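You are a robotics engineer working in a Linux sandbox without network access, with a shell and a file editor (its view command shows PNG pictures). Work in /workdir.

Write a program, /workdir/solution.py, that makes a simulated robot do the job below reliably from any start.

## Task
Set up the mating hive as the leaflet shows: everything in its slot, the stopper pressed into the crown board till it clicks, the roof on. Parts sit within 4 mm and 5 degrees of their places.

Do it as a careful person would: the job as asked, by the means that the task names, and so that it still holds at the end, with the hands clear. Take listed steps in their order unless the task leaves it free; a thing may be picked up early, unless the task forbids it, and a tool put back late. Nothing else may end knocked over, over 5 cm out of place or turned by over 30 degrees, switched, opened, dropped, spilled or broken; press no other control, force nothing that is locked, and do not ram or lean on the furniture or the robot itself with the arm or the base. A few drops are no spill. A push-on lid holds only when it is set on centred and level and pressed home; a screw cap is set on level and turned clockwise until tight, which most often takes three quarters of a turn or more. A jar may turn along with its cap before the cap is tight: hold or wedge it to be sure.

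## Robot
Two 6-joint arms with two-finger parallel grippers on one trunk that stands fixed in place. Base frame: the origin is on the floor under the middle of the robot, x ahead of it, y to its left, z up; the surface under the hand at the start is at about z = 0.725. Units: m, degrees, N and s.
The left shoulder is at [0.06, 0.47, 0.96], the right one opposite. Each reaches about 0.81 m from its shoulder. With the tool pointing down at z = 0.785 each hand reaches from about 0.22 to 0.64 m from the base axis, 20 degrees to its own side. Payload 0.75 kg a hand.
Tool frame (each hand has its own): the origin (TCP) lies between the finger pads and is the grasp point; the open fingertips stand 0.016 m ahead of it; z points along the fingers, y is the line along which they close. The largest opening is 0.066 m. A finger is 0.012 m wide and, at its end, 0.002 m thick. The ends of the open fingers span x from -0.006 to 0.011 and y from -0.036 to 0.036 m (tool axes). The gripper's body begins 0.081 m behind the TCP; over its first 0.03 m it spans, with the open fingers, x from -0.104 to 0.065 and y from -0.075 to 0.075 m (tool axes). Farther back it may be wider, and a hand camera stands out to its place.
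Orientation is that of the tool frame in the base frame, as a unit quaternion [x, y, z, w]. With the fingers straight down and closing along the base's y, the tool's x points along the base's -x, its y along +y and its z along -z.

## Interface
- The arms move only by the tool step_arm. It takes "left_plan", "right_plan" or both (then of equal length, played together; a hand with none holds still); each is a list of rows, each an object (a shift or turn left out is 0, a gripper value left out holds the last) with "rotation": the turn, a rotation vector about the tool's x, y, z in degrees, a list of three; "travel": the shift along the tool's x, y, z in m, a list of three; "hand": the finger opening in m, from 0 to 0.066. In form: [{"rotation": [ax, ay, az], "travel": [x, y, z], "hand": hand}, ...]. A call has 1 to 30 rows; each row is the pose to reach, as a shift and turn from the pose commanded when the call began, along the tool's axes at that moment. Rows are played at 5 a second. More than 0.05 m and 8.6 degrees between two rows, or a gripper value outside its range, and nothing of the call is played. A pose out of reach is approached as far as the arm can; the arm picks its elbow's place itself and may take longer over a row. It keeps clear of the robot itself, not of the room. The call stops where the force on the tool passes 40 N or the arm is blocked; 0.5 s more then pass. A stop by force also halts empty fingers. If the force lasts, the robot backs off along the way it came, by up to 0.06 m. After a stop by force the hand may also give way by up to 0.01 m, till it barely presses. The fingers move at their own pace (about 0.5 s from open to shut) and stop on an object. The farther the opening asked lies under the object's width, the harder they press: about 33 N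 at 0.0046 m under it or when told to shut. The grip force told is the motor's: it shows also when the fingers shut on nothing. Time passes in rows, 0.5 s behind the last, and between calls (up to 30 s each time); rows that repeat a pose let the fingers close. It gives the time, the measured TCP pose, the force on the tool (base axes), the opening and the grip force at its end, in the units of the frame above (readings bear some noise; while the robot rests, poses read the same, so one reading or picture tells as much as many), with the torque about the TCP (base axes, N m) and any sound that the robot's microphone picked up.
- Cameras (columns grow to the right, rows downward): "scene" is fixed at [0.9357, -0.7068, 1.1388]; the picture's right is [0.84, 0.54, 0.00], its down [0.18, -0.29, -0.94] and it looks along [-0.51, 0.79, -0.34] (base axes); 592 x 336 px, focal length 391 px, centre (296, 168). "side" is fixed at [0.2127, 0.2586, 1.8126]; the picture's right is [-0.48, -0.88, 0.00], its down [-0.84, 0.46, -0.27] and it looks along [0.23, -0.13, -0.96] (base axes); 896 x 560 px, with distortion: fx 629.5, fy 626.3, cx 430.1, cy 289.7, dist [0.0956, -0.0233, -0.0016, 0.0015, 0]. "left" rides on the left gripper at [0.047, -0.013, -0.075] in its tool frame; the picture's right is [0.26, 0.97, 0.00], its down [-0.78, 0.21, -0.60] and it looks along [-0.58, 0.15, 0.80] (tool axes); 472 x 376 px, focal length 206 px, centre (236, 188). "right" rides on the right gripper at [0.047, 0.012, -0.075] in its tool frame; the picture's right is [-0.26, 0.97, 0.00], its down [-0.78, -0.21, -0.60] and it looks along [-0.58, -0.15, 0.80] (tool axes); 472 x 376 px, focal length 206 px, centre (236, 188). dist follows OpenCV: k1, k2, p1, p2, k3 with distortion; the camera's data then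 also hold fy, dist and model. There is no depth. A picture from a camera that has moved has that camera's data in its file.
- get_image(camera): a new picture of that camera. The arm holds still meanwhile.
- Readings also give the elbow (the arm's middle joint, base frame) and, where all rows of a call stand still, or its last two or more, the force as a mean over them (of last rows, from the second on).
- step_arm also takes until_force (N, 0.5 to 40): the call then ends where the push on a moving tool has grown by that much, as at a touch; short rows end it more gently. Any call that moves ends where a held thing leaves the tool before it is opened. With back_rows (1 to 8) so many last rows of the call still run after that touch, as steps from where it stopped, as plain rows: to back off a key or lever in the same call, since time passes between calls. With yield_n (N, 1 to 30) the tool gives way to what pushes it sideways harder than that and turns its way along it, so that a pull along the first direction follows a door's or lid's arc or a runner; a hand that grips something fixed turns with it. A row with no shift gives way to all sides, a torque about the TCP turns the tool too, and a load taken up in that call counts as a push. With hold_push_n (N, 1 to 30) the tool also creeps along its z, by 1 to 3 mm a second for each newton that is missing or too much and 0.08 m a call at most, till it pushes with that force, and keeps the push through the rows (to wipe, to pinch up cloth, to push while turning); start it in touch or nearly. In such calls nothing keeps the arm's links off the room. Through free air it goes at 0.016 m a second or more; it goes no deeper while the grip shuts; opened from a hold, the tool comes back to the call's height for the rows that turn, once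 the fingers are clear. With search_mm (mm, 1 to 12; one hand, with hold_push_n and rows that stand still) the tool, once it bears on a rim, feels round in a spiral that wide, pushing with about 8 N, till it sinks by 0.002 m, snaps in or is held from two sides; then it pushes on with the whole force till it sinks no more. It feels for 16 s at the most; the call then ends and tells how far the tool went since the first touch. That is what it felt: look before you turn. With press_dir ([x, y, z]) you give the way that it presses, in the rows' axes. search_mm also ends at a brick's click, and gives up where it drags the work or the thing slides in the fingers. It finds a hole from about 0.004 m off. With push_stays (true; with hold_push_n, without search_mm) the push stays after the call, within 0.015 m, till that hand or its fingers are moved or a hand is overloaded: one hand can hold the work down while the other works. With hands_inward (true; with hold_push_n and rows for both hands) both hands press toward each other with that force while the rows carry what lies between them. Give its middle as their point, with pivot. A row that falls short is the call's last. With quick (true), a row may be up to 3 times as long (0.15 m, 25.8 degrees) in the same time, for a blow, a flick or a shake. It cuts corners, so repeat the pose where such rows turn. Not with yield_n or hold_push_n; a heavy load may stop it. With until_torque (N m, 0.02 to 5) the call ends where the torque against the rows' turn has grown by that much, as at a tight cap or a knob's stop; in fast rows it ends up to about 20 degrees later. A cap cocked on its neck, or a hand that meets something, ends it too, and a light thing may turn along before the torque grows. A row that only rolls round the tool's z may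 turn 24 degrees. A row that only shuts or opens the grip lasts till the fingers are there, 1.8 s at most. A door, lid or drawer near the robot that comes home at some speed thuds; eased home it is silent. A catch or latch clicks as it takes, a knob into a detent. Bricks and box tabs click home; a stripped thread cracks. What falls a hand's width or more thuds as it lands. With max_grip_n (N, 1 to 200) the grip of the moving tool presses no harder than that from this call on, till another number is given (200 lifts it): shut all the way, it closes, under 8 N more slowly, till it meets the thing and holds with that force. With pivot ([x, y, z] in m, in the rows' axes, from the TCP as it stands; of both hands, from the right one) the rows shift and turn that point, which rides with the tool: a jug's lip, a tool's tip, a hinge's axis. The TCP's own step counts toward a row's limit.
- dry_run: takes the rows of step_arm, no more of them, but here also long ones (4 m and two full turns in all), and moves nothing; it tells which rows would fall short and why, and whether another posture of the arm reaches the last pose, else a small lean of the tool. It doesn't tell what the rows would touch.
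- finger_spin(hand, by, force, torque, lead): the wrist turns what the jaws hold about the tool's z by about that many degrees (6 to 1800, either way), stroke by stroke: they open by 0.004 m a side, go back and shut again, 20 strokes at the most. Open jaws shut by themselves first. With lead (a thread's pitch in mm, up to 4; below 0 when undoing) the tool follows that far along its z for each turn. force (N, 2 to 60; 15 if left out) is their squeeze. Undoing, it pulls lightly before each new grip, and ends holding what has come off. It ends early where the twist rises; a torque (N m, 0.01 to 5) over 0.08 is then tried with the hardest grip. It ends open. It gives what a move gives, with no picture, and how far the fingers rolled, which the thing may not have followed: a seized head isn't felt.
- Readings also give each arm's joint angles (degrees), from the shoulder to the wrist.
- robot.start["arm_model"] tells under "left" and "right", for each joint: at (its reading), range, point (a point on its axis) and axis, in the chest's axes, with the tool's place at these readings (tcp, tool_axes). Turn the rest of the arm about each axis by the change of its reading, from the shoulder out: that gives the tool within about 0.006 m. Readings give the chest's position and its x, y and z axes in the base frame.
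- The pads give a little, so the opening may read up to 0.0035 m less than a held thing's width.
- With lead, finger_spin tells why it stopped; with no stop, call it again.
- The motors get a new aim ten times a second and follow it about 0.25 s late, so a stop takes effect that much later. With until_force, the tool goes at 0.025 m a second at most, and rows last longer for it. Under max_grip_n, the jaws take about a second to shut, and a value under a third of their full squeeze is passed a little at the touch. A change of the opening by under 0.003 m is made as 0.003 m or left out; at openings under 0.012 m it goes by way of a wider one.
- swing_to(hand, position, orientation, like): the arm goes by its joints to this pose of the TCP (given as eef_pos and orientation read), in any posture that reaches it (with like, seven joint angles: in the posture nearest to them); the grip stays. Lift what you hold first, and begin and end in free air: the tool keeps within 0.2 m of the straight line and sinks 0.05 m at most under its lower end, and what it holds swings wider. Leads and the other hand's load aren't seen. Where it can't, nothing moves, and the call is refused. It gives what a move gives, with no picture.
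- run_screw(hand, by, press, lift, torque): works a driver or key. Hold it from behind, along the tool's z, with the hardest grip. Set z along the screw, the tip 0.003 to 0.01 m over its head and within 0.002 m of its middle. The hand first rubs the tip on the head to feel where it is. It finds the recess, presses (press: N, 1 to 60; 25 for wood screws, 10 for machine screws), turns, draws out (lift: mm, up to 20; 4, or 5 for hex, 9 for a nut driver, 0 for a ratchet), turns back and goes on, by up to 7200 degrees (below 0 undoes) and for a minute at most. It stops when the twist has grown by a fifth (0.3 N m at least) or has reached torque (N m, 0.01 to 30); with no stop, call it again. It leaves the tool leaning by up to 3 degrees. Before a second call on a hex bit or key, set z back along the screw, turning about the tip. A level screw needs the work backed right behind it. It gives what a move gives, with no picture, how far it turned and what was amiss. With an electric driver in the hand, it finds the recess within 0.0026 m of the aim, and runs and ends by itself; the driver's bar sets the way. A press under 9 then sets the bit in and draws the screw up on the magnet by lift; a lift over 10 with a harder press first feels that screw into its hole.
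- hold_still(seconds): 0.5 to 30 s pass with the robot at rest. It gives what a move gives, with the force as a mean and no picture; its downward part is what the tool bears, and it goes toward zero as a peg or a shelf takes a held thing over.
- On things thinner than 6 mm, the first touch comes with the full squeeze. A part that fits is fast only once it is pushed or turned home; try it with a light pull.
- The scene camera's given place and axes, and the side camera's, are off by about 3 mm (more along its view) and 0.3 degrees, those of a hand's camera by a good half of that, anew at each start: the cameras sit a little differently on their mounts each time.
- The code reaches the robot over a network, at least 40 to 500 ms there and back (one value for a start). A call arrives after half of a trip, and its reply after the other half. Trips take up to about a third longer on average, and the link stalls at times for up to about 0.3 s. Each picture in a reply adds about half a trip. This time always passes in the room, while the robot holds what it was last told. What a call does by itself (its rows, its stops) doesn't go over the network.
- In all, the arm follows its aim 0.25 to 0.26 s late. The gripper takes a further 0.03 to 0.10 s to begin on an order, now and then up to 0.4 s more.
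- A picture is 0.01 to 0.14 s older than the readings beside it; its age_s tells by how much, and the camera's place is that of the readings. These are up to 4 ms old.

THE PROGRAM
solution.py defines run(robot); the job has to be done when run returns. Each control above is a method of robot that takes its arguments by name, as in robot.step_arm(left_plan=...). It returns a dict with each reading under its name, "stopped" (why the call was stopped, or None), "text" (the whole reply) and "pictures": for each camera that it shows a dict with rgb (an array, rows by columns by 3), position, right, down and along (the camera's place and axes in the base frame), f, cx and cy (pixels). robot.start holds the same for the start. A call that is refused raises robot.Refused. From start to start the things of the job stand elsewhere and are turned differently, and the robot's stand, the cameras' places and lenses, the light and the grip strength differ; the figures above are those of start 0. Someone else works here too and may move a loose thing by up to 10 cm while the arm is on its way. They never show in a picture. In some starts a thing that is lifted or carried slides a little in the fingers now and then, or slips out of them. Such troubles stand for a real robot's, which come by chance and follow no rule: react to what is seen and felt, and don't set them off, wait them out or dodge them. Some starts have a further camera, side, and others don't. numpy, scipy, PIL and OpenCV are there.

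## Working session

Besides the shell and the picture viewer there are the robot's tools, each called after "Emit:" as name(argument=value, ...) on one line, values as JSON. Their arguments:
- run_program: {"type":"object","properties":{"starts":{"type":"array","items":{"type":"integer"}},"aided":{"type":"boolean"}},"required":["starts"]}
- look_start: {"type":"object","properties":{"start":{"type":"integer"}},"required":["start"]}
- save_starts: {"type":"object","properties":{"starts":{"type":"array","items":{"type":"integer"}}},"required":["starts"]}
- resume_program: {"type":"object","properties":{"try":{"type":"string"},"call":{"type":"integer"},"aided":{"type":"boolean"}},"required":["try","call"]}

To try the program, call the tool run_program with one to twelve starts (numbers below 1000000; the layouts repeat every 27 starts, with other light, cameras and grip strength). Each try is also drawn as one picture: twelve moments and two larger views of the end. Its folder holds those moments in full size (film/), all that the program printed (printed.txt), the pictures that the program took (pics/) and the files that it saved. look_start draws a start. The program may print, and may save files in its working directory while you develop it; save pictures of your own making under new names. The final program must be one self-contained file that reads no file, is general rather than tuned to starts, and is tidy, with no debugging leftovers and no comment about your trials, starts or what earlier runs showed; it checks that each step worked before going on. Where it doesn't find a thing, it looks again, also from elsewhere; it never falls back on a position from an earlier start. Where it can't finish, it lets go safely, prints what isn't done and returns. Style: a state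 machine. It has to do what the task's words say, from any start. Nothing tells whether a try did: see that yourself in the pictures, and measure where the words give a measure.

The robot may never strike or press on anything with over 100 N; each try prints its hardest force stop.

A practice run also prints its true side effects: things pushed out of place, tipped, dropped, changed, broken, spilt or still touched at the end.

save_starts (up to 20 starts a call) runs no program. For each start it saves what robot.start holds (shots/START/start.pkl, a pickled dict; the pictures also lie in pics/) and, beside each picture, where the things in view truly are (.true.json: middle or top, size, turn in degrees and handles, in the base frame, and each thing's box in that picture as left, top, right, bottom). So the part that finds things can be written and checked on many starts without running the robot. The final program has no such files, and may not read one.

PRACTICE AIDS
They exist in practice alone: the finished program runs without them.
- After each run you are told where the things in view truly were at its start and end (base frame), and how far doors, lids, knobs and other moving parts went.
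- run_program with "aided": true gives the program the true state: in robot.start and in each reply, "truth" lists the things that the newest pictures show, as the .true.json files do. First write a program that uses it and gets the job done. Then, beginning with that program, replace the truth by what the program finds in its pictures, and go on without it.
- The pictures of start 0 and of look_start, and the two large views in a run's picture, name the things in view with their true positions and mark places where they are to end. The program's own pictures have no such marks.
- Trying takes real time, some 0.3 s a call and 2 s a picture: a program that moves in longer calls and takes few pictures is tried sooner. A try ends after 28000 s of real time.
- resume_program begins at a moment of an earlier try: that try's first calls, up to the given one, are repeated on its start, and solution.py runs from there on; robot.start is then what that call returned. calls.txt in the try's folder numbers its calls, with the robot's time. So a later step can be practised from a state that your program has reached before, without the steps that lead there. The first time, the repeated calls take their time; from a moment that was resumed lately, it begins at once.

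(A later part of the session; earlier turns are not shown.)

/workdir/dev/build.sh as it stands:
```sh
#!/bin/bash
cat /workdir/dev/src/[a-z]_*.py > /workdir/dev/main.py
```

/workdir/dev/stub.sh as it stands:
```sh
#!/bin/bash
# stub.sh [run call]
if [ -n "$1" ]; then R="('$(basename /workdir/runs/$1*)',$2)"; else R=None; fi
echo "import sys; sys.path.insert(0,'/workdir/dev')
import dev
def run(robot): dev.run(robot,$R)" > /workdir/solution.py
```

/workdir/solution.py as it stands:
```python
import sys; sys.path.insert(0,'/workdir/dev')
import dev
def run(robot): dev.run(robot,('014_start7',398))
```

```bash
cd /workdir/dev; cat src/g_plan.py; cat dev.py
```

```text
# ------------------------------------------------------------------ planning

Plan = namedtuple("Plan", "cost arm grip")
RISE = 100
FAR_SIDE = Boxes.of([(800, 1000, -1000, 1000, 700, 1050)])


def strain(arm, poses, limit=4):
    """A cost for coming near the arm's limits at any of the poses along the third axis from the end."""
    least = leeway(arm.shoulder, poses).min(-1)
    return np.where(least < limit, np.inf, (np.maximum(20 - least, 0) / 10) ** 2)


def squeeze(gaps):
    """A cost for narrow gaps."""
    return np.where(gaps < 0.8 * MM, np.inf, (np.maximum(0.007 - gaps, 0) / 0.004) ** 2)


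def between(a, b, degrees=4.0):
    """Joint angles from just after a to b."""
    n = int(np.abs(b - a).max() / degrees) + 1
    return a + (b - a) * np.linspace(0, 1, n + 1)[1:, None]


class Planner:
    def __init__(self, arms, hive, things, rng):
        self.arms, self.hive, self.things, self.rng = arms, hive, things, rng

    def other(self, arm):
        return self.arms[arm is self.arms[0]]

    def room(self, *without):
        """The boxes of the furniture and of all known things but those that ride on the given ones."""
        room = TABLE_TOP + TRUNK + FAR_SIDE
        for thing in self.things:
            if thing.known and not any(thing.rides_on(w) for w in without):
                room += thing.boxes()
        return room

    def route(self, arm, goal):
        """Joint angles that lead to the goal clear of everything, or None."""
        room, hand = self.room(arm) + self.other(arm).boxes(), arm.hand()

        def measure(path):
            frames = links(arm.shoulder, path)
            return np.minimum(hand.gaps(frames[:, 6], room), FOREARM_BOX.gaps(frames[:, 2], room)), frames[:, 6]

        end_gaps, ends = measure(np.array([arm.q, goal]))
        if end_gaps[1] < 0.002:
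            return None

        def free(a, b):
            gaps, poses = measure(between(a, b, 1.5))
            away = np.linalg.norm(poses[:, None, :3, 3] - ends[:, :3, 3], axis=2)
            return np.all(gaps >= np.minimum((end_gaps - 0.003 + 0.25 * away).min(1), 0.03))

        vias = np.array([pose(unit((arm.shoulder - T[:3, 3]) * (1, 1, 0)) * inward + Z * up) @ T
                         for T in ends for up in (0.05, 0.11, 0.18) for inward in (0, 0.07)])
        nodes = np.vstack([arm.q, goal, arm.home, joints_for(arm.shoulder, vias)[leeway(arm.shoulder, vias) > 0]])
        for _ in range(3):
            chain = shortest_chain(nodes, free)
            if chain:
                return [nodes[k] for k in chain]
            more = nodes[self.rng.integers(len(nodes), size=60)] + self.rng.normal(size=(60, 6)) * (15, 12, 15, 20, 15, 30)
            more = np.clip(more, JOINT_LOW, JOINT_HIGH)
            nodes = np.vstack([nodes, more[measure(more)[0] > 0.035][:15]])
        return None

    def viewpoint(self, arm, targets, focus, room, distances=(0.16, 0.21, 0.27, 0.35)):
        """The tool pose from which the camera best measures the targets, given as (shape, pose)."""
        ways = np.array([rz(a) @ ry(tilt) @ DOWN for a in range(0, 360, 15) for tilt in (12, 27, 42, 57)])
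        offsets = np.array([shift(z=-d / MM) @ rz(roll) @ rx(-20) for d in distances for roll in range(0, 360, 45)])
        tools = (pose(focus) @ ways[:, None] @ offsets @ inv(arm.camera.T)).reshape(-1, 4, 4)
        tools = np.vstack([arm.T[None], self.rng.permutation(tools[leeway(arm.shoulder, tools) > 8])[:500]])
        q = joints_for(arm.shoulder, tools)
        clear = np.minimum(gripper(WIDE).gaps(tools, room), FOREARM_BOX.gaps(links(arm.shoulder, q)[:, 2], room)) > 0.035
        tools, q = tools[clear][:200], q[clear][:200]
        if not len(tools):
            return None
        cost = 0.15 * (np.abs(q - arm.q).max(1) > 1) + 0.002 * np.abs(q - arm.q).max(1)
        for shape, T in targets:
            near = np.argsort(np.linalg.norm(apply(T, shape.points) - focus, axis=1) * self.rng.uniform(0.3, 1, len(shape.points)))
            some = self.rng.permutation(near[:max(70, len(near) // 2)])[:70]
            points, along = apply(T, shape.points[some]), shape.ways[some] @ T[:3, :3].T
            cost += [self.vagueness(arm, tool, points, along, focus, room) for tool in tools]
        return tools[np.argmin(cost)]

    @staticmethod
    def vagueness(arm, tool, points, along, focus, room):
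        """The logarithm of the error left after seeing these edge points from a tool pose."""
        camera = tool @ arm.camera.T
        local, eye = apply(inv(camera), points), camera[:3, 3]
        seen = (np.abs(local[:, :2]) < local[:, 2:] * (1.05, 0.82)).all(1)
        seen &= ~room.hide(eye[None], points) & ~OPEN_FINGERS.hide(arm.camera.T[None, :3, 3], apply(inv(tool), points))
        ray = points[seen] - eye
        normal = np.cross(unit(ray), along[seen]) / np.linalg.norm(ray, axis=1, keepdims=True)
        J = np.c_[normal, np.cross(points[seen] - focus, normal) / 0.06]
        return 0.5 * math.log(np.trace(np.linalg.inv(J.T @ J + 0.5 * np.eye(6))))

    def pick_costs(self, thing, grips, rise=RISE):
        """For each arm and grip, the cost of taking the thing from where it is."""
        poses = thing.world @ np.array([g.T for g in grips])
        way = np.stack([poses, poses @ shift(z=-BACK_OFF), shift(z=rise) @ poses], 1)
        cost = np.array([strain(arm, way) for arm in self.arms]) + [g.cost for g in grips]
        within = np.flatnonzero(np.isfinite(cost).any(0))
        if len(within):
            cost[:, within] += squeeze(grip_gaps([grips[k] for k in within], thing.world, self.room(thing)))
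        return cost

    def place_costs(self, part, hives, room=None):
        """For each hive pose, arm, goal and grip, the cost of seating the part."""
        final = np.flatnonzero([g.final for g in part.grips])
        grips = [part.grips[k] for k in final]
        poses = np.array(part.goals)[:, None] @ np.array([g.T for g in grips])
        way = hives[:, None, None, None] @ np.stack([poses, poses @ shift(z=-BACK_OFF), part.stops[0] @ poses], 2)
        room = HIVE.solid if room is None else HIVE.solid + room.moved(inv(hives[0]))
        cost = np.array([squeeze(grip_gaps(grips, goal, room, True) + 0.002) for goal in part.goals])
        out = np.full((len(hives), 2, len(part.goals), len(part.grips)), np.inf, np.float32)
        out[..., final] = np.stack([strain(arm, way) + cost for arm in self.arms], 1)
        return out

    def plan(self, part):
        """The cheapest way to take a part: for seating it directly, from the other hand, or after setting it aside."""
        pick = self.pick_costs(part, part.grips)
        place = self.place_costs(part, self.hive.world[None], self.room(part, self.hive))[0].min(1)
        cost = np.minimum(pick + place, pick + ASIDE_COST + min(place.min(), HOPELESS))
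        for k in np.argsort(pick, axis=None)[:12]:
            a, g = np.unravel_index(k, pick.shape)
            if pick[a, g] + HANDOVER_COST + place[1 - a].min() < cost.min():
                passing = self.handover(self.arms[a], part, part.grips[g], place[1 - a])
                cost[a, g] = min(cost[a, g], pick[a, g] + HANDOVER_COST + passing[0])
        a, g = np.unravel_index(cost.argmin(), cost.shape)
        return Plan(cost[a, g], self.arms[a], part.grips[g])

    def handover(self, giver, part, held, place):
        """The cost, the other hand's grip and the part's pose for passing a held part on."""
        cost = place + [g.cost for g in part.grips]
        for g in np.argsort(cost)[:min(40, np.isfinite(cost).sum())]:
            if both_fit(held, part.grips[g]):
                meeting = self.meeting(giver, held.T, part.grips[g].T)
                if meeting is not None:
                    return cost[g], part.grips[g], meeting
        return np.inf, None, None

    def goal_for(self, arm, part, width):
        """The goal at which the arm can seat the part as it holds it now, or None."""
        grip, room = Grip(inv(part.T), width, WIDE, 0, True), self.room(part, self.hive).moved(inv(self.hive.world)) + HIVE.solid
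        tools = np.array(part.goals) @ grip.T
        way = self.hive.world @ np.stack([tools, tools @ shift(z=-BACK_OFF), part.stops[0] @ tools], 1)
        cost = strain(arm, way, -1) + [squeeze(grip_gaps([grip], goal, room, True)[0] + 0.005) for goal in part.goals]
        return part.goals[cost.argmin()] if np.isfinite(cost.min()) else None

    def aside(self, arm, part, width):
        """A free spot to lay the held part on, from which it is cheap to take it again, or None."""
        held, room, rest = part.T, self.room(part), part.rests[0]
        rest = pose(-Z * apply(rest, part.shape.hull)[:, 2].min()) @ rest
        spots = step_poses(self.rng.uniform((0.3, -0.52, TABLE, 0, 0, -math.pi), (0.58, 0.52, TABLE, 0, 0, math.pi), (2500, 6))) @ rest
        tools = spots @ inv(held)
        cost = strain(arm, np.stack([tools, tools @ shift(z=-BACK_OFF), shift(z=60) @ tools], 1))
        spots, tools, cost = (x[np.isfinite(cost)] for x in (spots, tools, cost))
        cost += squeeze(gripper(min(width + 2 * RELEASE, WIDE)).gaps(tools, room, 0.008) + 0.002)
        gaps = part.shape.solid.gaps(shift(z=1) @ spots, Boxes(room.poses[1:], room.halves[1:]), 0.09)
        cost += np.where(gaps < 0.02, np.inf, (0.09 - gaps) * 30)
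        options = []
        for k in np.argsort(cost)[:min(60, np.isfinite(cost).sum()):4]:
            part.parent, part.T = None, spots[k]
            options.append((cost[k] + self.plan(part).cost, k))
        part.parent, part.T = arm, held
        return spots[min(options)[1]] if options else None

    def meeting(self, giver, held, taken):
        """A pose of a part in the air at which both arms reach their grips on it, or None."""
        taker, room = self.other(giver), self.room(giver)
        poses = step_poses(np.c_[np.random.default_rng(0).uniform((0.3, -0.06, 0.93), (0.46, 0.06, 1.08), (3000, 3)), np.zeros((3000, 3))])
        poses[:, :3, :3] = Rotation.random(3000, random_state=0).as_matrix()
        back = np.array([EYE, shift(z=-2 * BACK_OFF)])
        least = np.minimum(leeway(giver.shoulder, poses[:, None] @ held @ back), leeway(taker.shoulder, poses[:, None] @ taken @ back)).min(1)
        for k in np.argsort(-least)[:min(20, (least > 10).sum())]:
            one, two = (arm.boxes(joints_for(arm.shoulder, poses[k] @ T)) for arm, T in ((giver, held), (taker, taken)))
            elbows = Boxes(one.poses[-2:], one.halves[-2:]), Boxes(two.poses[-2:], two.halves[-2:])
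            if min(one.gaps(EYE, room + elbows[1]), two.gaps(EYE, room + elbows[0])) > 0.035:
                return poses[k]
        return None

    def carry(self, goal):
        """The cheapest way to carry the hive level to a pose: cost, arm, grip and the hive's poses."""
        hive, room = self.hive, self.room(self.hive)
        start, poses = hive.world, np.array([g.T for g in hive.grips])
        ends = self.pick_costs(hive, hive.grips, 20) + squeeze(grip_gaps(hive.grips, goal, room))
        ends += [strain(arm, goal @ poses[:, None] @ shift(z=-BACK_OFF)[None]) for arm in self.arms]
        angle, options = math.degrees(step_between(start, goal)[5]), []
        for swing, height in product((angle, angle - math.copysign(360, angle)), (25, 50, 85, 125)):
            shares = np.linspace(0, 1, int(abs(swing) / 4 + np.linalg.norm(goal[:3, 3] - start[:3, 3]) / 0.015) + 3)
            level = [pose((goal - start)[:3, 3] * s) @ start @ rz(swing * s) @ shift(z=height) for s in shares]
            way = np.array([start, *level, goal])
            if HIVE_BLOCK.gaps(way[1:-1], room, 0.01).min() < 0.006:
                continue
            cost = ends + [strain(arm, way @ poses[:, None]) for arm in self.arms] + height / 60 + abs(swing) / 120
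            options += [(cost[a, g], a, g, way) for a, g in zip(*np.nonzero(np.isfinite(cost)))]
        for cost, a, g, way in sorted(options, key=lambda option: option[0]):
            arm, grip = self.arms[a], hive.grips[g]
            steady = np.abs(np.diff(joints_for(arm.shoulder, way @ grip.T), axis=0)).max() < 45
            if steady and gripper(grip.width).gaps(way @ grip.T, room).min() > 0.008:
                return cost, arm, grip, way
        return np.inf, None, None, None

    def effort(self, parts, bound=np.inf):
        """The cost of seating the parts in turn, with the hive where it is thought to be."""
        total = 0
        for part in parts:
            total += min(self.plan(part).cost, 5 * HOPELESS if part is parts[0] else HOPELESS)
            part.known = False
            if total > bound:
                break
        for part in parts:
            part.known = True
        return total

    def station(self, parts):
        """A better place for the hive to take the parts, as carry gives it, or None."""
        hive, start, room = self.hive, self.hive.T, self.room(self.hive)
        least, choice = self.effort(parts) - MOVING_COST, None
        edge = max(0.225, min(t.boxes().corners()[..., 0].min() for t in self.things if t.known) - 0.02)
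        spots = step_poses(self.rng.uniform((0.28, -0.25, TABLE, 0, 0, -math.pi), (0.55, 0.25, TABLE, 0, 0, math.pi), (12000, 6)))
        spots = spots[apply(spots, HIVE.hull)[..., 0].min(1) > edge]
        spots = spots[HIVE_BLOCK.gaps(spots @ shift(z=20), room, 0.02) > 0.014][:900]
        guess = np.linalg.norm(spots[:, :3, 3] - start[:3, 3], axis=1) * 4
        hive.known = False
        for part in parts:
            cap = 5 * HOPELESS if part is parts[0] else HOPELESS
            if part.shape is not STOPPER:
                guess += np.minimum(self.rough_costs(part, spots, part is parts[0]), cap)
            part.known = False
        for thing in (hive, *parts):
            thing.known = True
        tried = []
        for k in np.argsort(guess):
            if guess[k] > least or len(tried) >= 14:
                break
            if any(np.abs(apply(spots[k], HIVE.hull) - apply(T, HIVE.hull)).max() < 0.025 for T in tried):
                continue
            carry = self.carry(spots[k])
            if carry[0] < least:
                tried.append(spots[k])
                hive.T = spots[k]
                cost = carry[0] + self.effort(parts, least - carry[0])
                hive.T = start
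                if cost < least:
                    least, choice = cost, carry
        return choice

    def rough_costs(self, part, spots, thorough):
        """A quick guess at the cost of a part for each of many poses of the hive."""
        pick = self.pick_costs(part, part.grips)
        final = np.flatnonzero([g.final for g in part.grips])
        place = self.place_costs(part, spots).min(2)
        taken = np.tile(pick.min(1), (len(spots), 1))
        for a, costs in enumerate(pick if thorough else ()):
            taken[:, a] = np.inf
            for g in np.argsort(costs)[:40:4]:
                hand = gripper(part.grips[g].opening).moved(part.world @ part.grips[g].T)
                taken[:, a] = np.minimum(taken[:, a], costs[g] + squeeze(HIVE_BLOCK.gaps(spots, hand, 0.01)))
        direct = (pick[:, final] + place[:, :, final]).min((1, 2))
        passed = (taken + place.min(2)[:, ::-1]).min(1) + HANDOVER_COST
        return np.min([direct, passed, taken.min(1) + ASIDE_COST + np.minimum(place.min((1, 2)), HOPELESS)], 0)


HANDOVER_COST, ASIDE_COST, MOVING_COST, HOPELESS = 6, 14, 3, 14
HIVE_BLOCK = Boxes.of([(-119, 119, -66, 66, 0, 118), (PORCH - 36, PORCH + 36, -88, -66, 0, 44)])
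OPEN_FINGERS = Boxes(gripper(WIDE).poses[:-len(PALM.poses)], gripper(WIDE).halves[:-len(PALM.poses)])


def both_fit(one, two):
    """Whether one hand can come into its grip, and the other leave its own, without their touching."""
    return all(grip_gaps([a], EYE, gripper(b.width).moved(b.T))[0] > 0.002 for a, b in ((one, two), (two, one)))


def shortest_chain(nodes, free):
    """The shortest way from the first node to the second along free edges, which are tried lazily."""
    length = np.linalg.norm((nodes[:, None] - nodes) * (1, 1, 1, 0.4, 0.5, 0.2), axis=2) + 5
    tried = set()
    while True:
        cost, before = dijkstra(length, indices=0, return_predecessors=True)
        if np.isinf(cost[1]):
            return None
        chain = [1]
        while chain[0]:
            chain.insert(0, before[chain[0]])
        for a, b in zip(chain, chain[1:]):
            if (a, b) not in tried and not free(nodes[a], nodes[b]):
                length[a, b] = length[b, a] = np.inf
                break
            tried.add((a, b))
        else:
            return chain
"""Development harness: logs, overlays, replay."""
import os
os.environ.setdefault('OMP_NUM_THREADS','1'); os.environ.setdefault('OPENBLAS_NUM_THREADS','1')
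import sys, time, pickle, traceback, glob, re
sys.path.insert(0,'/workdir/dev')
import main
from main import *
from world import true_pose, NAMES
np.set_printoptions(precision=2,suppress=True,linewidth=200)
class Logged:
    def __init__(s,r):
        s.r=r; s.start=r.start; s.Refused=r.Refused; s.n=0; s.clock=0; s.truth={}; s.f=open('log.pkl','wb'); s.put('start',{},r.start)
    def put(s,name,a,rep):
        pickle.dump((name,a,rep),s.f); s.f.flush()
        if isinstance(rep,dict):
            s.clock=rep.get('clock',s.clock)
            if rep.get('truth'): s.truth=rep['truth']
    def __getattr__(s,name):
        def f(**a):
            try: rep=getattr(s.r,name)(**a)
            except s.Refused as e: s.put(name,a,str(e)); raise
            s.n+=1; s.put(name,a,rep)
            if name!='get_image':
                extra=[l for l in rep['text'].split('\n') if l.strip() and not l.startswith(('clock','left_','right_','chest','left joints allow','right joints allow'))]
                if extra: print('   [%d] %s'%(s.n,' | '.join(extra)[:400]))
            return rep
        return f
def read_log(run):
    f=open(f'/workdir/runs/{run}/log.pkl','rb'); out=[]
    while True:
        try: out.append(pickle.load(f))
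        except EOFError: return out
def read_first(run): return pickle.load(open(f'/workdir/runs/{run}/log.pkl','rb'))[2]
class Replay:
    class Refused(Exception): pass
    def __init__(s,run): s.L=read_log(run); s.start=s.L[0][2]; s.i=0; s.n=0; s.clock=0; s.truth={}
    def __getattr__(s,name):
        def f(**a):
            s.i+=1
            if s.i>=len(s.L): raise SystemExit('end of log')
            n,b,rep=s.L[s.i]
            if n!=name or set(a)!=set(b) and name!='get_image' or a.get('camera')!=b.get('camera'): raise SystemExit(f'diverged at {s.i}: {name} {list(a)} vs {n} {list(b)}')
            if isinstance(rep,str): raise s.Refused(rep)
            s.n+=1; s.clock=rep.get('clock',s.clock)
            if rep.get('truth'): s.truth=rep['truth']
            return rep
        return f
def overlay(job,pictures,things,tag,k=2):
    ims=[]; dots=[]
    for p in pictures[:4]:
        im=cv2.resize(p.rgb,None,fx=k,fy=k,interpolation=cv2.INTER_CUBIC)
        for t in things:
            o=Outline(p,t,list(dict.fromkeys(job.known()+[t])),900)
            if not len(o.points): continue
            score,at=o.profile(3.5,0.5); v=(score*np.exp(-0.5*at**2)).max(1)
            for u,x in zip((p.project(apply(t.world,o.points))+.5)*k-.5,v): im[int(round(u[1])),int(round(u[0]))]=(0,255,0) if x>.45 else (0,0,255) if x>.15 else (255,0,255)
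        ims.append(im)
    os.makedirs('ov',exist_ok=True); cv2.imwrite(f'ov/{job.robot.n:04d}_{tag}.jpg',np.hstack(ims)[...,::-1],[1,92,cv2.IMWRITE_JPEG_SAMPLING_FACTOR,cv2.IMWRITE_JPEG_SAMPLING_FACTOR_444])
def short(t): return t.name.replace('comb frame ','fr').split()[-1][:6]
def vs_truth(job,things):
    out=[]
    for t in things:
        c=[u for u in job.robot.truth or () if t.name.startswith(u['name'])]
        if c and t.name!='leaflet':
            u=min(c,key=lambda u:np.linalg.norm(u['centre']-t.centre())); T=t.world
            out.append('%s%s y%+.0f t%.0f/%.0f'%(short(t),((t.centre()-u['centre'])*1000).round(0),(math.degrees(math.atan2(T[1,0],T[0,0]))-u['yaw']+90)%180-90,math.degrees(math.acos(min(1,T[2,2]))),u['tilt']))
    return ' '.join(out)
class Dev(Job):
    def say(s,*a): print('%4d %5.0fs'%(s.robot.n,s.robot.clock),*a,flush=True)
    depth=0
    def match(s,pictures,things):
        if not s.depth: s.snap(pictures,things)
        t0=time.process_time(); s.depth+=1; lost=super().match(pictures,things); s.depth-=1
        if s.depth: return lost
        f=s.fit; txt=' '.join('%s %.2f/%.0f'%(short(t),f.share[t],f.due[t]) for t in f.things if f.due[t]>1)
        held=[t for t in things if t in s.parts and (isinstance(t.parent,Arm) or t.parent is s.hive) and s.hive in things and t is s.part]
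        for t in held:
            g=min(t.goals,key=lambda g:angle_between(g,inv(s.hive.world)@t.world)); e=step_between(g,inv(s.hive.world)@t.world)
            txt+=' | off %s %s'%((g[:3,:3]@e[:3]*1000).round(1),np.degrees(g[:3,:3]@e[3:]).round(1))
        s.say('match',''.join(p.camera.arm.name[0] for p in pictures),txt,'LOST '+str([t.name for t in lost]) if lost else '','%.1fs'%(time.process_time()-t0),vs_truth(s,things[:2]))
        overlay(s,pictures,things,'m'); return lost
    def spot(s,thing,pictures):
        t0=time.process_time(); ok=super().spot(thing,pictures)
        if ok or len(pictures)>1: s.say('spot',thing.name,len(pictures),ok,'%.2f/%.0f'%(s.fit.share[thing],s.fit.due[thing]) if ok else '',thing.centre().round(3),'%.1fs'%(time.process_time()-t0),vs_truth(s,[thing]) if ok else '')
        if ok: overlay(s,list({p:0 for p,t in s.fit.pairs}),s.family(thing),'s'+short(thing))
        return ok
    def lower(s,arm,T,points,*a):
        ok=super().lower(arm,T,points,*a)
        s.say('   lower',ok,((arm.T-T)[:3,3]*1000).round(1),'miss %.1f'%(arm.miss(T,points)*1000),'F',arm.force); return ok
    def take(s,arm,thing,grip):
        T=thing.world@grip.T
        s.say('take',arm.name,thing.name,'tilt %.0f'%math.degrees(math.acos(np.clip(-T[2,2],-1,1))),'q',joints_for(arm.shoulder,T).round(0),'w %.1f'%(grip.width*1000)); super().take(arm,thing,grip); s.say('   width %.1f'%(arm.width*1000))
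    def choose(s):
        if not getattr(s,'told',0): s.told=1; s.say('ALL',vs_truth(s,s.known()),[a.error for a in s.arms])
        s.dump(); return super().choose()
    def photo(s,arm):
        p=super().photo(arm); p.n=s.robot.n; return p
    def snap(s,pictures,things):
        with open('snaps.pkl','ab') as f: pickle.dump(dict(s.data(),n=s.robot.n,pics=[p.n for p in pictures],things=[s.things.index(t) for t in things],part=s.part and s.things.index(s.part)),f)
    def dump(s): os.makedirs('st',exist_ok=True); pickle.dump(s.data(),open(f'st/{s.robot.n:04d}.pkl','wb'))
    def data(s):
        idx=lambda n:None if n is None else s.belief.nodes.index(n)
        d={'nodes':[(idx(n.parent),n.state(),{k:getattr(n,k) for k in ('known','placed','bias','way','aim','aim_is_exact','opening','read','width') if hasattr(n,k)}) for n in s.belief.nodes],'cov':s.belief.cov,'stations':s.stations}
        return d
    def load(s,path):
        d=pickle.load(open(path,'rb')) if isinstance(path,str) else path; N=s.belief.nodes
        for n,(p,st,more) in zip(N,d['nodes']):
            n.parent=None if p is None else N[p]; n.__dict__.update(more); n.nudge(st,np.zeros(6))
        s.belief.cov=d['cov']; s.stations=d['stations']; s.survey=s.choose
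def run(robot,resume=None):
    t0=time.time()
    if resume:
        class R:
            start=dict(robot.start,**{k:v for k,v in read_first(resume[0]).items() if k not in('truth',)})
            def __getattr__(s,n): return getattr(robot,n)
        r=Logged(R()); job=Dev(r); job.load(f'/workdir/runs/{resume[0]}/st/{resume[1]:04d}.pkl'); r.n=resume[1]
    else: r=Logged(robot); job=Dev(r)
    try: job.run()
    except Exception: traceback.print_exc(file=sys.stdout)
    job.say('END placed',[short(p) for p in job.parts if p.placed],'troubles',job.troubles,'real %.0fs'%(time.time()-t0))
def full(run): return os.path.basename(glob.glob(f'/workdir/runs/{run}*')[0])
def resumed(run):
    m=re.search(r"\('(\w+)',(\d+)\)",open(f'/workdir/runs/{run}/solution.py').read()); return m and (m[1],int(m[2]))
if __name__=='__main__':
    os.system('rm -rf /tmp/rp'); os.makedirs('/tmp/rp'); os.chdir('/tmp/rp'); name=full(sys.argv[1]); r=Replay(name); job=Dev(r); R=resumed(name)
    if R: job.load(f'/workdir/runs/{R[0]}/st/{R[1]:04d}.pkl'); r.n=R[1]
    job.run()
```

```bash
cd /workdir/dev; cat src/c_vision.py src/d_search.py
```

```text
# ------------------------------------------------------------------ what is known

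class Node:
    """A frame that rides on its parent, or stands in the room if it has none."""

    def __init__(self, name, T=EYE, parent=None):
        self.name, self.T, self.parent, self.slot = name, T, parent, None

    @property
    def world(self):
        return self.T if self.parent is None else self.parent.world @ self.T

    def rides_on(self, other):
        return self is other or (self.parent is not None and self.parent.rides_on(other))

    def state(self):
        return self.T

    def nudge(self, state, step):
        self.T = state @ step_pose(step)

    def basis(self):
        """The step of this frame for each of its uncertain quantities."""
        return np.eye(6)

    def sway(self, size):
        """The step of this frame in the room, as a function of all uncertain quantities."""
        M = np.zeros((6, size)) if self.parent is None else adjoint(inv(self.T)) @ self.parent.sway(size)
        M[:, self.slot] += self.basis()
        return M


class Belief:
    """The joint covariance of all nodes, six quantities each."""

    def __init__(self):
        self.nodes, self.cov = [], np.zeros((0, 0))

    def reset(self, node, doubt):
        if node.slot is None:
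            node.slot = slice(len(self.cov), len(self.cov) + 6)
            self.nodes.append(node)
            self.cov = np.pad(self.cov, (0, 6))
        self.cov[node.slot, :] = self.cov[:, node.slot] = 0
        self.loosen(node, doubt)

    def loosen(self, node, doubt):
        self.cov[node.slot, node.slot] += doubt @ doubt.T

    def relative(self, node, other):
        size = len(self.cov)
        return node.sway(size) - adjoint(inv(node.world) @ other.world) @ other.sway(size)

    def save(self):
        return [(n, n.parent, n.state()) for n in self.nodes], self.cov.copy()

    def restore(self, saved):
        for node, parent, state in saved[0]:
            node.parent = parent
            node.nudge(state, np.zeros(6))
        self.cov = saved[1].copy()


# ------------------------------------------------------------------ fitting shapes to pictures

def features(rgb):
    """Brightness and two colour ratios, on a logarithmic scale."""
    c = np.log(np.asarray(rgb, np.float32) + 12)
    r, g, b = c[..., 0], c[..., 1], c[..., 2]
    return np.stack([(r + g) * 0.3, (r - g) * 1.2, b - (r + g) / 2], -1)


def colour_fit(seen, expected):
    """1 where the hue and saturation seen agree with those expected, falling to 0."""
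    c, e = seen[..., 1:], expected[..., 1:]
    strength = (e * e).sum(-1)
    scale = np.clip((c * e).sum(-1) / (strength + 1e-6), 0.55, 1.35)
    off = ((c - scale[..., None] * e) ** 2).sum(-1)
    return 1 / (1 + (off / (0.02 + 0.03 * strength)) ** 2)


def sample(image, uv):
    uv = uv.astype(np.float32)
    return cv2.remap(image, uv[..., 0], uv[..., 1], cv2.INTER_LINEAR, borderMode=cv2.BORDER_REPLICATE)


def cast(things, o, d):
    """Distance, material and normal of what each ray meets first."""
    far, material, normal = np.full(len(d), np.inf), np.zeros(len(d), int), np.tile([0.0, 0, 1], (len(d), 1))
    for thing in things:
        T = thing.world
        R = T[:3, :3]
        rays, distance, stuff, n = thing.shape.cast((o - T[:3, 3]) @ R, d @ R)
        nearer = distance < far[rays]
        rays = rays[nearer]
        far[rays], material[rays], normal[rays] = distance[nearer], stuff[nearer], n[nearer] @ R.T
    return far, material, normal


class Picture:
    def __init__(self, data, camera):
        self.camera, self.rgb = camera, data["rgb"]
        self.f = np.array([data["f"], data.get("fy", data["f"])])
        self.centre = np.array([data["cx"], data["cy"]]) - 0.5
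        self.distortion = data.get("dist")
        self.size = np.array(self.rgb.shape[1::-1])
        self.soft = cv2.GaussianBlur(self.rgb.astype(np.float32), (0, 0), 0.6)
        self.features = features(self.soft)
        self.hidden = np.zeros(self.rgb.shape[:2], np.uint8)

    def project(self, points):
        local = apply(inv(self.camera.world), points)
        u = local[..., :2] / np.maximum(local[..., 2:], MM)
        if self.distortion is not None:
            k1, k2, p1, p2 = self.distortion[:4]
            x, y = u[..., 0], u[..., 1]
            r2 = np.minimum(x * x + y * y, 2)
            g = 1 + k1 * r2 + k2 * r2 * r2
            u = np.stack([x * g + 2 * p1 * x * y + p2 * (r2 + 2 * x * x), y * g + p1 * (r2 + 2 * y * y) + 2 * p2 * x * y], -1)
        return u * self.f + self.centre

    def cover(self, hulls, margin, mask=None):
        """Marks the pixels behind convex bodies, given by their corners, as hidden."""
        mask = self.hidden if mask is None else mask
        depth = apply(inv(self.camera.world), hulls)[..., 2]
        for corners, ahead in zip(self.project(hulls), depth):
            if ahead.max() > 0.01:
                outline = cv2.convexHull(np.clip(corners, -3e4, 3e4).astype(np.int32))
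                cv2.fillConvexPoly(mask, outline, 1)
                cv2.polylines(mask, [outline], True, 1, 2 * margin)

    def shows(self, uv, border=2):
        inside = np.all((uv >= border) & (uv <= self.size - 1 - border), -1)
        at = np.clip(np.rint(uv), 0, self.size - 1).astype(int)
        return inside & (self.hidden[at[..., 1], at[..., 0]] == 0)


class Outline:
    """The visible edge points of one thing in one picture, with the look of both sides."""

    def __init__(self, picture, thing, scene, most=350):
        self.picture, self.thing = picture, thing
        T, eye = thing.world, picture.camera.world[:3, 3]
        points, ways = apply(T, thing.shape.points), thing.shape.ways @ T[:3, :3].T
        uv = picture.project(points)
        i = np.flatnonzero(picture.shows(uv) & ((points - eye) @ picture.camera.world[:3, 2] > 0.02))
        ray = unit(points[i] - eye)
        seen = cast(scene, eye, ray)[0] > np.linalg.norm(points[i] - eye, axis=1) - 0.4 * MM
        i, ray = i[seen], ray[seen]
        along = picture.project(points[i] + ways[i] * MM) - uv[i]
        normal = unit(along[:, ::-1] * [-1, 1])
        across = unit(np.cross(ray, ways[i]))
        across *= np.sign(((picture.project(points[i] + across * MM) - uv[i]) * normal).sum(1))[:, None]
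        beside = unit(ray + across * np.array([0.25, -0.25, 2, -2])[:, None, None] / picture.f[0])
        far, material, facing = (x.reshape(4, len(i), *x.shape[1:]) for x in cast(scene, eye, beside.reshape(-1, 3)))
        up = np.clip(facing[..., 2:], 0, 1)
        looks = LOOKS[material, 0] * up + LOOKS[material, 1] * (1 - up)
        contrast = np.linalg.norm(looks[0] - looks[1], axis=1)
        crease = (np.abs((facing[0] * facing[1]).sum(1)) < 0.5) | (np.ptp(np.minimum(far[:2], 9), axis=0) > 0.015)
        crowded = (np.linalg.norm(looks[:2] - looks[2:], axis=2) > 0.12) | ((facing[:2] * facing[2:]).sum(2) < 0.5)
        length = np.minimum(np.linalg.norm(along, axis=1) * Shape.STEP / MM / 3, 1)
        weight = np.where(contrast > 0.12, np.minimum(contrast / 0.5, 1), 0.25 * crease) * length * 0.35 ** crowded.sum(0)
        change = looks[0] - looks[1] + looks[2] - looks[3]
        k = np.flatnonzero(weight > 0.04)
        stride = max(1, len(k) / most)
        k = k[(np.arange(int(len(k) / stride)) * stride).astype(int)]
        self.points, self.normal, self.weight = thing.shape.points[i[k]], normal[k], weight[k] * stride
        self.looks, self.doubt = looks[2:, k], HUE_DOUBT[material[2:, k]]
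        self.change, self.signed = unit(change[k]), np.linalg.norm(change[k], axis=1) > 0.24

    def profile(self, reach, pitch):
        """How much each place along each point's normal looks like that edge, and where it is."""
        uv = self.picture.project(apply(self.thing.world, self.points))
        gap, count = int(round(1 / pitch)), int(math.ceil(reach / pitch))
        t = np.arange(-count - 2 * gap, count + 2 * gap + 1) * pitch
        at = uv[:, None] + t[:, None] * self.normal[:, None]
        seen, light = sample(self.picture.features, at), sample(self.picture.soft, at)
        glare = np.clip((light[..., 0] - 238) / 15, 0, 0.85)

        def aside(values, pixels):
            return values[:, (2 + pixels) * gap:values.shape[1] - (2 - pixels) * gap]

        change = aside(seen, 1) - aside(seen, -1)
        size = np.linalg.norm(change, axis=-1)
        agree = (change * self.change[:, None]).sum(-1) / (size + 1e-6)
        score = np.where(self.signed[:, None], np.clip(agree, 0, 1), 0.8) * size ** 2 / (size ** 2 + 0.006)
        for pixels, look, doubt in zip((2, -2), self.looks, self.doubt[..., None]):
            doubt = np.maximum(doubt, aside(glare, pixels) * (look[:, :1] > GLARING))
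            score *= doubt + (1 - doubt) * colour_fit(aside(seen, pixels), look[:, None])
        slope = np.linalg.norm(aside(light, 1) - aside(light, -1), axis=-1)
        before, here, after = slope[:, :-2], slope[:, 1:-1], slope[:, 2:]
        peak = np.pad((here >= before) & (here > after), ((0, 0), (1, 1)))
        fine = np.clip(0.5 * (before - after) / np.minimum(before - 2 * here + after, -1e-6), -0.5, 0.5)
        shown = self.picture.shows(at, 1)
        return score * peak * aside(shown, 2) * aside(shown, -2), aside(t[None], 0) + np.pad(fine, ((0, 0), (1, 1))) * pitch

    def jacobian(self):
        """Pixels along the normals for a step of the thing."""
        nearby = self.picture.project(apply(self.thing.world, self.points + np.eye(4, 3)[:, None] * 1e-4))
        slope = ((nearby[:3] - nearby[3]) * self.normal).sum(2).T * 1e4
        return np.c_[slope, np.cross(self.points, slope)]


class Fit:
    """Moves the nodes, within their uncertainty, till the things' edges fall on those seen."""
    TRUST = 0.25
    SHAKE = spread(0.15, 0.15, 0.25, 0.05, 0.05, 0.05)

    def __init__(self, belief, pictures, things, scene, tries=3, reach=60):
        self.belief, self.things, self.scene, self.reach = belief, things, scene, reach
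        self.pairs = [(p, t) for p in pictures for t in things]
        self.start = [(node, node.state()) for node in belief.nodes]
        self.rng = np.random.default_rng(0)
        self.whiten()
        self.z, self.cov = np.zeros(self.root.shape[1]), np.eye(self.root.shape[1])
        self.draw()
        results = []
        for z in self.guesses(tries):
            self.set(z)
            self.refine(3.5, 2.2, 1.5)
            self.refine(1.3, 1.0)
            results.append((self.judge(), self.z))
        self.set(max(results, key=lambda r: r[0])[1])
        self.refine(1.0, 0.8)
        self.merit = self.judge()

    def whiten(self):
        """Finds the few independent unit normal quantities that show in the pictures."""
        M = np.array([self.belief.relative(t, p.camera) for p, t in self.pairs])
        scaled = (M * np.array([1, 1, 1, 0.1, 0.1, 0.1])[:, None]).reshape(-1, M.shape[2])
        size, way = np.linalg.eigh(scaled @ self.belief.cov @ scaled.T)
        keep = size > 1e-10
        self.root = self.belief.cov @ scaled.T @ (way[:, keep] / np.sqrt(size[keep]))
        self.steps = dict(zip(self.pairs, M @ self.root))

    def set(self, z):
        self.z, x = z, self.root @ z
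        for node, state in self.start:
            node.nudge(state, x[node.slot])

    def draw(self):
        self.lines = [o for o in (Outline(p, t, self.scene) for p, t in self.pairs) if len(o.points) > 2]
        if self.lines:
            self.J = np.vstack([o.jacobian() @ self.steps[o.picture, o.thing] for o in self.lines])
            self.weight = np.concatenate([o.weight for o in self.lines])
            ends = np.cumsum([0] + [len(o.points) for o in self.lines])
            self.rows = [slice(a, b) for a, b in zip(ends, ends[1:])]

    def profiles(self, reach, pitch=1.0):
        return (np.vstack(x) for x in zip(*(o.profile(reach, pitch) for o in self.lines)))

    def guesses(self, tries, draws=500):
        """Distinct starting points, from random sets of likely edge matches."""
        if not self.lines:
            return [self.z]
        wander = np.linalg.norm(self.J, axis=1)
        reach = int(np.clip(2.5 * np.percentile(wander, 85) + 2, 4, self.reach))
        score, at = self.profiles(reach)
        odds = (score ** 2 * self.weight[:, None] * np.exp(-0.5 * (at / (1.5 * wander[:, None] + 1)) ** 2)).ravel()
        if odds.sum() <= 0:
            return [self.z]
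        Z = [self.z[None]]
        for k in (2, 3, 4, 6):
            pick = self.rng.choice(len(odds), (draws, k), p=odds / odds.sum())
            A = self.J[pick // score.shape[1]]
            Z.append((A * np.linalg.solve(A @ A.transpose(0, 2, 1) + 0.7 * np.eye(k), at.ravel()[pick][..., None])).sum(1))
        Z = np.vstack(Z)
        some = self.rng.permutation(len(score))[:300]
        J, weight = self.J[some], self.weight[some] * len(score) / len(some)
        score, at, rows = score[some].astype(np.float32), at[some], np.arange(len(some))
        apart = np.subtract.outer(*[np.arange(score.shape[1], dtype=np.float32)] * 2)
        for width in (2.5, 1.8, 1.2):
            near = score[:, None, :] * np.exp(-0.5 * (apart / width) ** 2)
            where = np.clip(np.rint(Z @ J.T) + reach, 0, 2 * reach).astype(int)
            value = near.max(2)[rows, where] * weight
            best = np.argsort(0.5 * (Z * Z).sum(1) - self.TRUST * value.sum(1))[:60]
            goal = at[rows, near.argmax(2)[rows, where[best]]]
            WJ = value[best][:, :, None] * J * self.TRUST / width
            Z = np.linalg.solve(WJ.transpose(0, 2, 1) @ J + np.eye(J.shape[1]), (WJ * goal[:, :, None]).sum(1)[..., None])[..., 0]
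        out = []
        for z in Z:
            if len(out) < tries and all(np.average((J @ (z - y)) ** 2, weights=weight) > 4 for y in out):
                out.append(z)
        return out

    def matches(self, width):
        score, at = self.profiles(2.5 * width + 1, 0.5 if width < 2 else 1.0)
        near = score * np.exp(-0.5 * (at / width) ** 2)
        rows, k = np.arange(len(near)), near.argmax(1)
        return near[rows, k] * self.weight, at[rows, k]

    def refine(self, *widths):
        self.draw()
        for width in widths if self.lines else ():
            value, goal = self.matches(width)
            self.stiffness = value * self.TRUST / (0.5 * width) ** 2
            WJ = self.J * self.stiffness[:, None]
            self.set(self.z + np.linalg.solve(WJ.T @ self.J + np.eye(len(self.z)), WJ.T @ goal - self.z))

    def judge(self):
        """Sets for each thing the edge length that should show, and the share of it that does."""
        self.due, found = dict.fromkeys(self.things, 0.0), dict.fromkeys(self.things, 0.0)
        if self.lines:
            value = self.matches(1.0)[0]
            for line, rows in zip(self.lines, self.rows):
                found[line.thing] += value[rows].sum()
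                self.due[line.thing] += line.weight.sum()
        self.share = {t: found[t] / (self.due[t] + 1) for t in self.things}
        return self.TRUST * (sum(found.values()) - 0.3 * sum(self.due.values())) - 0.5 * self.z @ self.z

    def keep(self):
        """Narrows the belief by what was seen, allowing for small errors of shape and lens."""
        gain = np.eye(len(self.z))
        for line, rows in zip(self.lines, self.rows) if self.lines else ():
            J, steps = line.jacobian(), self.steps[line.picture, line.thing]
            told = (J * self.stiffness[rows, None]).T @ J
            shake = adjoint(inv(line.thing.world) @ line.picture.camera.world) @ self.SHAKE
            gain += steps.T @ np.linalg.solve(np.eye(6) + told @ shake @ shake.T, told) @ steps
        self.belief.cov = self.belief.cov - self.root @ (np.eye(len(gain)) - np.linalg.inv(gain)) @ self.root.T


# ------------------------------------------------------------------ searching by colour

FIELD = np.array([(0.16, -0.62), (0.78, 0.62)])


def table_look(picture):
    """The features of the bare table in this picture."""
    x, y = np.meshgrid(np.linspace(0.25, 0.65, 50), np.linspace(-0.55, 0.55, 120))
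    points = np.c_[x.ravel(), y.ravel(), np.full(x.size, TABLE)]
    uv = picture.project(points)
    seen = sample(picture.features, uv[None])[0][picture.shows(uv)]
    seen = seen[np.all(np.abs(seen - TABLE_LOOK) < (0.42, 0.17, 0.2), 1)]
    return np.median(seen, 0) if len(seen) > 100 else TABLE_LOOK


def likeness(picture, materials):
    """For each pixel, from 0 to 1, how much it looks like one of the materials."""
    seen = picture.features - (table_look(picture) - TABLE_LOOK).astype(np.float32)
    best = np.zeros(seen.shape[:2], np.float32)
    for look in [*(x for m in materials for x in (*LOOKS[m], LOOKS[m].mean(0))), TABLE_LOOK]:
        strength = np.linalg.norm(look[1:] - TABLE_LOOK[1:])
        width = np.array([0.2, 0.06 + 0.12 * strength, 0.07 + 0.15 * strength], np.float32)
        like = 1 / (1 + (((seen - look.astype(np.float32)) / width) ** 2).sum(-1) / 4) ** 3
        if look is TABLE_LOOK:
            return best / (best + like + 0.08)
        best = np.maximum(best, like)


def scattered(places, scores, count, crowd):
    """The indices of the best places, but of no more than a crowd close together."""
    out = []
    for k in np.argsort(-scores)[:50 * count]:
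        if len(out) < count and (np.linalg.norm(places[out] - places[k], axis=1) < 0.06).sum() < crowd:
            out.append(k)
    return out


class Hunt:
    """Finds poses at which the outline of a convex body is filled with its colours, and no more."""
    WAYS = np.array([(math.cos(a), math.sin(a)) for a in np.arange(0.2, 2 * math.pi, math.pi / 6)], np.float32)

    def __init__(self, pictures, hull, materials, others, rng):
        self.hull, self.rng, self.views = hull, rng, []
        self.middle = (hull.min(0) + hull.max(0)) / 2
        for picture in pictures:
            hidden = picture.hidden.copy()
            for other in others:
                picture.cover(apply(other.world, other.shape.hull)[None], 1, hidden)
            self.views.append((picture, np.pad((likeness(picture, materials) - 0.4) * (hidden == 0), 1)))

    def score(self, poses):
        total = np.zeros(len(poses))
        for picture, like in self.views:
            middle = apply(poses, self.middle[None])[:, 0]
            ahead = (middle - picture.camera.world[:3, 3]) @ picture.camera.world[:3, 2] > 0.08
            i = np.flatnonzero(ahead & (np.abs(picture.project(middle) - picture.size / 2) < picture.size * 0.6).all(1))
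            uv = picture.project(apply(poses[i], self.hull)).astype(np.float32)
            rim = np.take_along_axis(uv, (uv @ self.WAYS.T).argmax(1)[..., None], 1)
            rim = np.concatenate([rim, (rim + np.roll(rim, 1, 1)) / 2, (rim + 3 * np.roll(rim, 1, 1)) / 4], 1)
            centre = rim.mean(1, keepdims=True)
            out = rim - centre
            band = unit(out) * (2 + 0.06 * np.linalg.norm(out, axis=2, keepdims=True))
            for weight, at in ((0.4, centre + out * 0.45), (0.6, rim - band), (-0.8, rim + 1.3 * band)):
                at = np.clip(at + 1.5, 0, picture.size + 1).astype(int)
                total[i] += weight * like[at[..., 1], at[..., 0]].mean(1)
        return total

    def stand(self, places, turns):
        """Poses with the middle over x, y and the lowest corner at z."""
        poses = np.tile(EYE, (len(places), 1, 1))
        poses[:, :3, :3] = turns
        poses[:, :3, 3] = places - np.c_[(turns @ self.middle)[:, :2], (turns[:, 2] @ self.hull.T).min(1)]
        return poses

    def best(self, rests, tumbled=False, count=4, draws=7000):
        """The likeliest poses, resting on the table in one of the given ways or lying anyhow."""
        rng = self.rng
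        places = np.c_[rng.uniform(*FIELD, (draws, 2)), np.full(draws, TABLE)]
        turns = Rotation.from_rotvec(rng.uniform(-math.pi, math.pi, (draws, 1)) * (0, 0, 1)).as_matrix()
        turns = turns @ np.array(rests)[rng.integers(len(rests), size=draws), :3, :3]
        keep = scattered(places, self.score(self.stand(places, turns)), 40, 10)
        places, turns = places[keep], turns[keep]
        free = np.array([1, 1, tumbled, tumbled, tumbled, 1])
        for size in (1, 1, 0.5, 0.5, 0.25, 0.12) + (0.5, 0.25, 0.12) * tumbled:
            steps = rng.normal(size=(len(places), 30, 6)) * free * size * (0.014, 0.014, 0.008, 0.4, 0.4, 0.4)
            steps[:, 0] = 0
            near = (places[:, None] + steps[..., :3]).reshape(-1, 3)
            near[:, 2] = np.maximum(near[:, 2], TABLE)
            turned = Rotation.from_rotvec(steps[..., 3:].reshape(-1, 3)).as_matrix() @ np.repeat(turns, 30, 0)
            scores = self.score(self.stand(near, turned)).reshape(-1, 30)
            keep = scores.argmax(1) + 30 * np.arange(len(places))
            places, turns, scores = near[keep], turned[keep], scores.max(1)
        poses, out = self.stand(places, turns), []
        for k in np.argsort(-scores):
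            if scores[k] > max(0.15, 0.45 * scores.max()) and not any(self.same(poses[k], poses[i]) for i in out):
                out.append(k)
        return list(poses[out][scattered(places[out], scores[out], count, 2)])

    def same(self, A, B):
        apart = np.linalg.norm(apply(A, self.hull)[:, None] - apply(B, self.hull), axis=2)
        return apart.min(1).mean() < 0.008 + 0.06 * np.ptp(self.hull, axis=0).max()
```

```bash
cd /workdir/dev; ./build.sh; ./stub.sh 017 563; cat ../solution.py; ls ../runs; tail -5 ../runs/017_start7/calls.txt; wc -l ../runs/017_start7/calls.txt; head -3 ../runs/017_start7/calls.txt | cut -c1-200
```

```text
import sys; sys.path.insert(0,'/workdir/dev')
import dev
def run(robot): dev.run(robot,('017_start7',563))
003_start0
004_start6
004_start8
005_start20
006_start25
007_start3
008_start19
009_start19
010_start19
010_start9
011_start19
012_start19
013_start7
014_start7
015_start7
016_start7
017_start7
571 942.5 s step_arm
572 944.1 s step_arm
573 946.1 s step_arm
574 947.8 s step_arm
575 947.9 s get_image
575 ../runs/017_start7/calls.txt
1 1.0 s swing_to
2 3.4 s step_arm
3 3.6 s get_image
```

Emit:
resume_program(try="017_start7", call=563, aided=true)

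```text
start 7: the program ran to its end; ended at 965 s after 21 calls; force stops 0; side effects: mh cork is still touched; picture: runs/018_start7/film.png
truly, at the start (base frame, m): mating hive middle [0.401, 0.02, 0.784], turned 174.0 degrees; fondant feeder middle [0.278, -0.131, 0.773], turned -116.0 degrees; comb frame middle [0.441, -0.148, 0.781], turned -76.0 degrees; comb frame middle [0.451, -0.191, 0.781], turned -76.0 degrees; comb frame middle [0.462, -0.234, 0.781], turned -76.0 degrees; comb frame middle [0.473, -0.276, 0.781], turned -76.0 degrees; queen excluder middle [0.482, -0.315, 0.786], turned -76.0 degrees; entrance slide middle [0.392, -0.393, 0.73], turned 13.0 degrees; crown board middle [0.502, 0.337, 0.736], turned -86.0 degrees; hive roof middle [0.336, 0.306, 0.758], turned -90.0 degrees; stopper middle [0.632, -0.207, 0.736], turned -119.0 degrees; frame holder middle [0.461, -0.229, 0.738], turned -76.0 degrees; slide holder middle [0.31, -0.25, 0.741], turned 0.0 degrees; leaflet middle [0.712, 0.114, 0.858], turned -83.0 degrees
truly, at the end (base frame, m): mating hive middle [0.403, 0.021, 0.784], turned 174.0 degrees; fondant feeder middle [0.322, 0.019, 0.785], turned -6.0 degrees; comb frame middle [0.417, 0.01, 0.793], turned 174.0 degrees; comb frame middle [0.381, 0.013, 0.793], turned -6.0 degrees; comb frame middle [0.451, 0.006, 0.793], turned 174.0 degrees; comb frame middle [0.485, 0.002, 0.793], turned 174.0 degrees; queen excluder middle [0.355, 0.015, 0.786], turned 174.0 degrees; entrance slide middle [0.449, 0.084, 0.765], turned 174.0 degrees; crown board middle [0.402, 0.01, 0.848], turned 174.0 degrees; hive roof middle [0.336, 0.306, 0.758], turned -90.0 degrees; stopper middle [0.402, 0.009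, 0.861], turned -60.0 degrees; leaflet middle [0.712, 0.114, 0.858], turned -83.0 degrees; frame holder middle [0.461, -0.229, 0.738], turned -76.0 degrees; slide holder middle [0.31, -0.25, 0.741], turned 0.0 degrees
 563     0s ALL hive[-2.  1. -0.] y+0 t0/0 roof[-4. -1. -1.] y+1 t0/0 holder[-0. -0. -1.] y+0 t0/0 board[-2.  1.  0.] y+0 t0/0 feeder[-1.  1.  0.] y+0 t0/0 holder[-1. -1. -0.] y-0 t0/0 slide[-2.  2.  0.] y+0 t2/3 stoppe[ 1.  0. -0.] y+54 t0/0 exclud[-2.  1. -0.] y+1 t1/0 fr1[-3. -0. -2.] y+0 t2/0 fr2[-0.  1. -0.] y+0 t1/0 fr3[-2.  0. -0.] y+0 t1/0 fr4[4. 2. 1.] y-0 t7/0 [array([ 1.21,  0.06, -0.33, -2.67,  1.44,  3.4 ]), array([ 0.63, -0.15,  0.03, -1.47, -0.14, -4.24])]
Taking the stopper
 563     0s take right stopper tilt 15 q [25. 64. 45.  0. 56. -1.] w 26.0
 565   932s match r stoppe 0.74/41  0.0s holder[ 0. -0. -1.] y+0 t1/0 stoppe[ 1.  1. -1.] y+54 t0/0
 568   936s match r stoppe 0.73/47  0.0s stoppe[ 2.  1. -1.] y+54 t0/0
 571   942s    lower True [0.5 0.7 0.1] miss 0.9 F [-8.2 -3.9  0.8]
 572   943s    width 23.8
 575   947s match r stoppe 0.76/32  0.0s stoppe[2. 2. 0.] y+54 t2/1
 579   959s match rl stoppe 0.43/41 hive 0.58/322 | off [ 1.1 -1.2 37.1] [0.1 0.2 0.3]  0.3s stoppe[-0.  2. -2.] y+55 t0/2 hive[-1.  1.  0.] y+0 t0/0
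 582   965s    lower True [0.5 0.4 1. ] miss 0.8 F [-0.9 -0.5  1. ]
 584   965s match rl hive 0.61/276 | off [-0.8 -0.5 10.9] [-0.  -0.   0.3] LOST ['stopper'] 0.5s stoppe[-1.  2. -2.] y+55 t0/2 hive[-1.  0.  0.] y+0 t0/0
Trouble: not where it was: stopper
 584   965s END placed ['slide', 'exclud', 'feeder', 'fr1', 'fr2', 'fr3', 'fr4', 'board'] troubles 1 real 20s
```

```bash
cd /workdir/runs/018_start7; ls ov; cd /workdir/dev; python3 -c "
import cv2,numpy as np
a=cv2.imread('/workdir/runs/018_start7/ov/0579_m.jpg');b=cv2.imread('/workdir/runs/018_start7/ov/0584_m.jpg')
cv2.imwrite('/workdir/v/a.png',np.vstack([a,b]))"; cat zz.py
```

```text
0565_m.jpg
0568_m.jpg
0575_m.jpg
0579_m.jpg
0584_m.jpg
# zoomed overlay of the last matched pictures
from rematch import *
def zoom(job,p,things,x0,y0,x1,y1,k):
    im=cv2.resize(p.rgb[y0:y1,x0:x1],None,fx=k,fy=k,interpolation=cv2.INTER_CUBIC)
    for t in things:
        o=Outline(p,t,list(dict.fromkeys(job.known()+[t])),900)
        if not len(o.points): continue
        score,at=o.profile(3.5,0.5); v=(score*np.exp(-0.5*at**2)).max(1)
        for u,x,w in zip((p.project(apply(t.world,o.points))+.5-(x0,y0))*k-.5,v,o.weight): cv2.circle(im,(int(round(u[0])),int(round(u[1]))),2 if w>.3 else 1,(0,200,0) if x>.45 else (0,0,255) if x>.15 else (255,0,255),-1)
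    return im
if __name__=='__main__':
    job=rematch(sys.argv[1],int(sys.argv[2]),int(sys.argv[3]),True); t=job.part; ims=[]
    for p in dict.fromkeys(p for p,_ in job.fit.pairs):
        uv=p.project(apply(t.world,t.shape.hull)); lo=np.clip(uv.min(0)-15,0,p.size).astype(int); hi=np.clip(uv.max(0)+15,0,p.size).astype(int)
        ims.append(zoom(job,p,[t],*lo,*hi,max(1,int(min(900/(hi-lo)[1],900/(hi-lo)[0])))))
    from common import sheet,save; save('a.png',sheet(ims,2))
```

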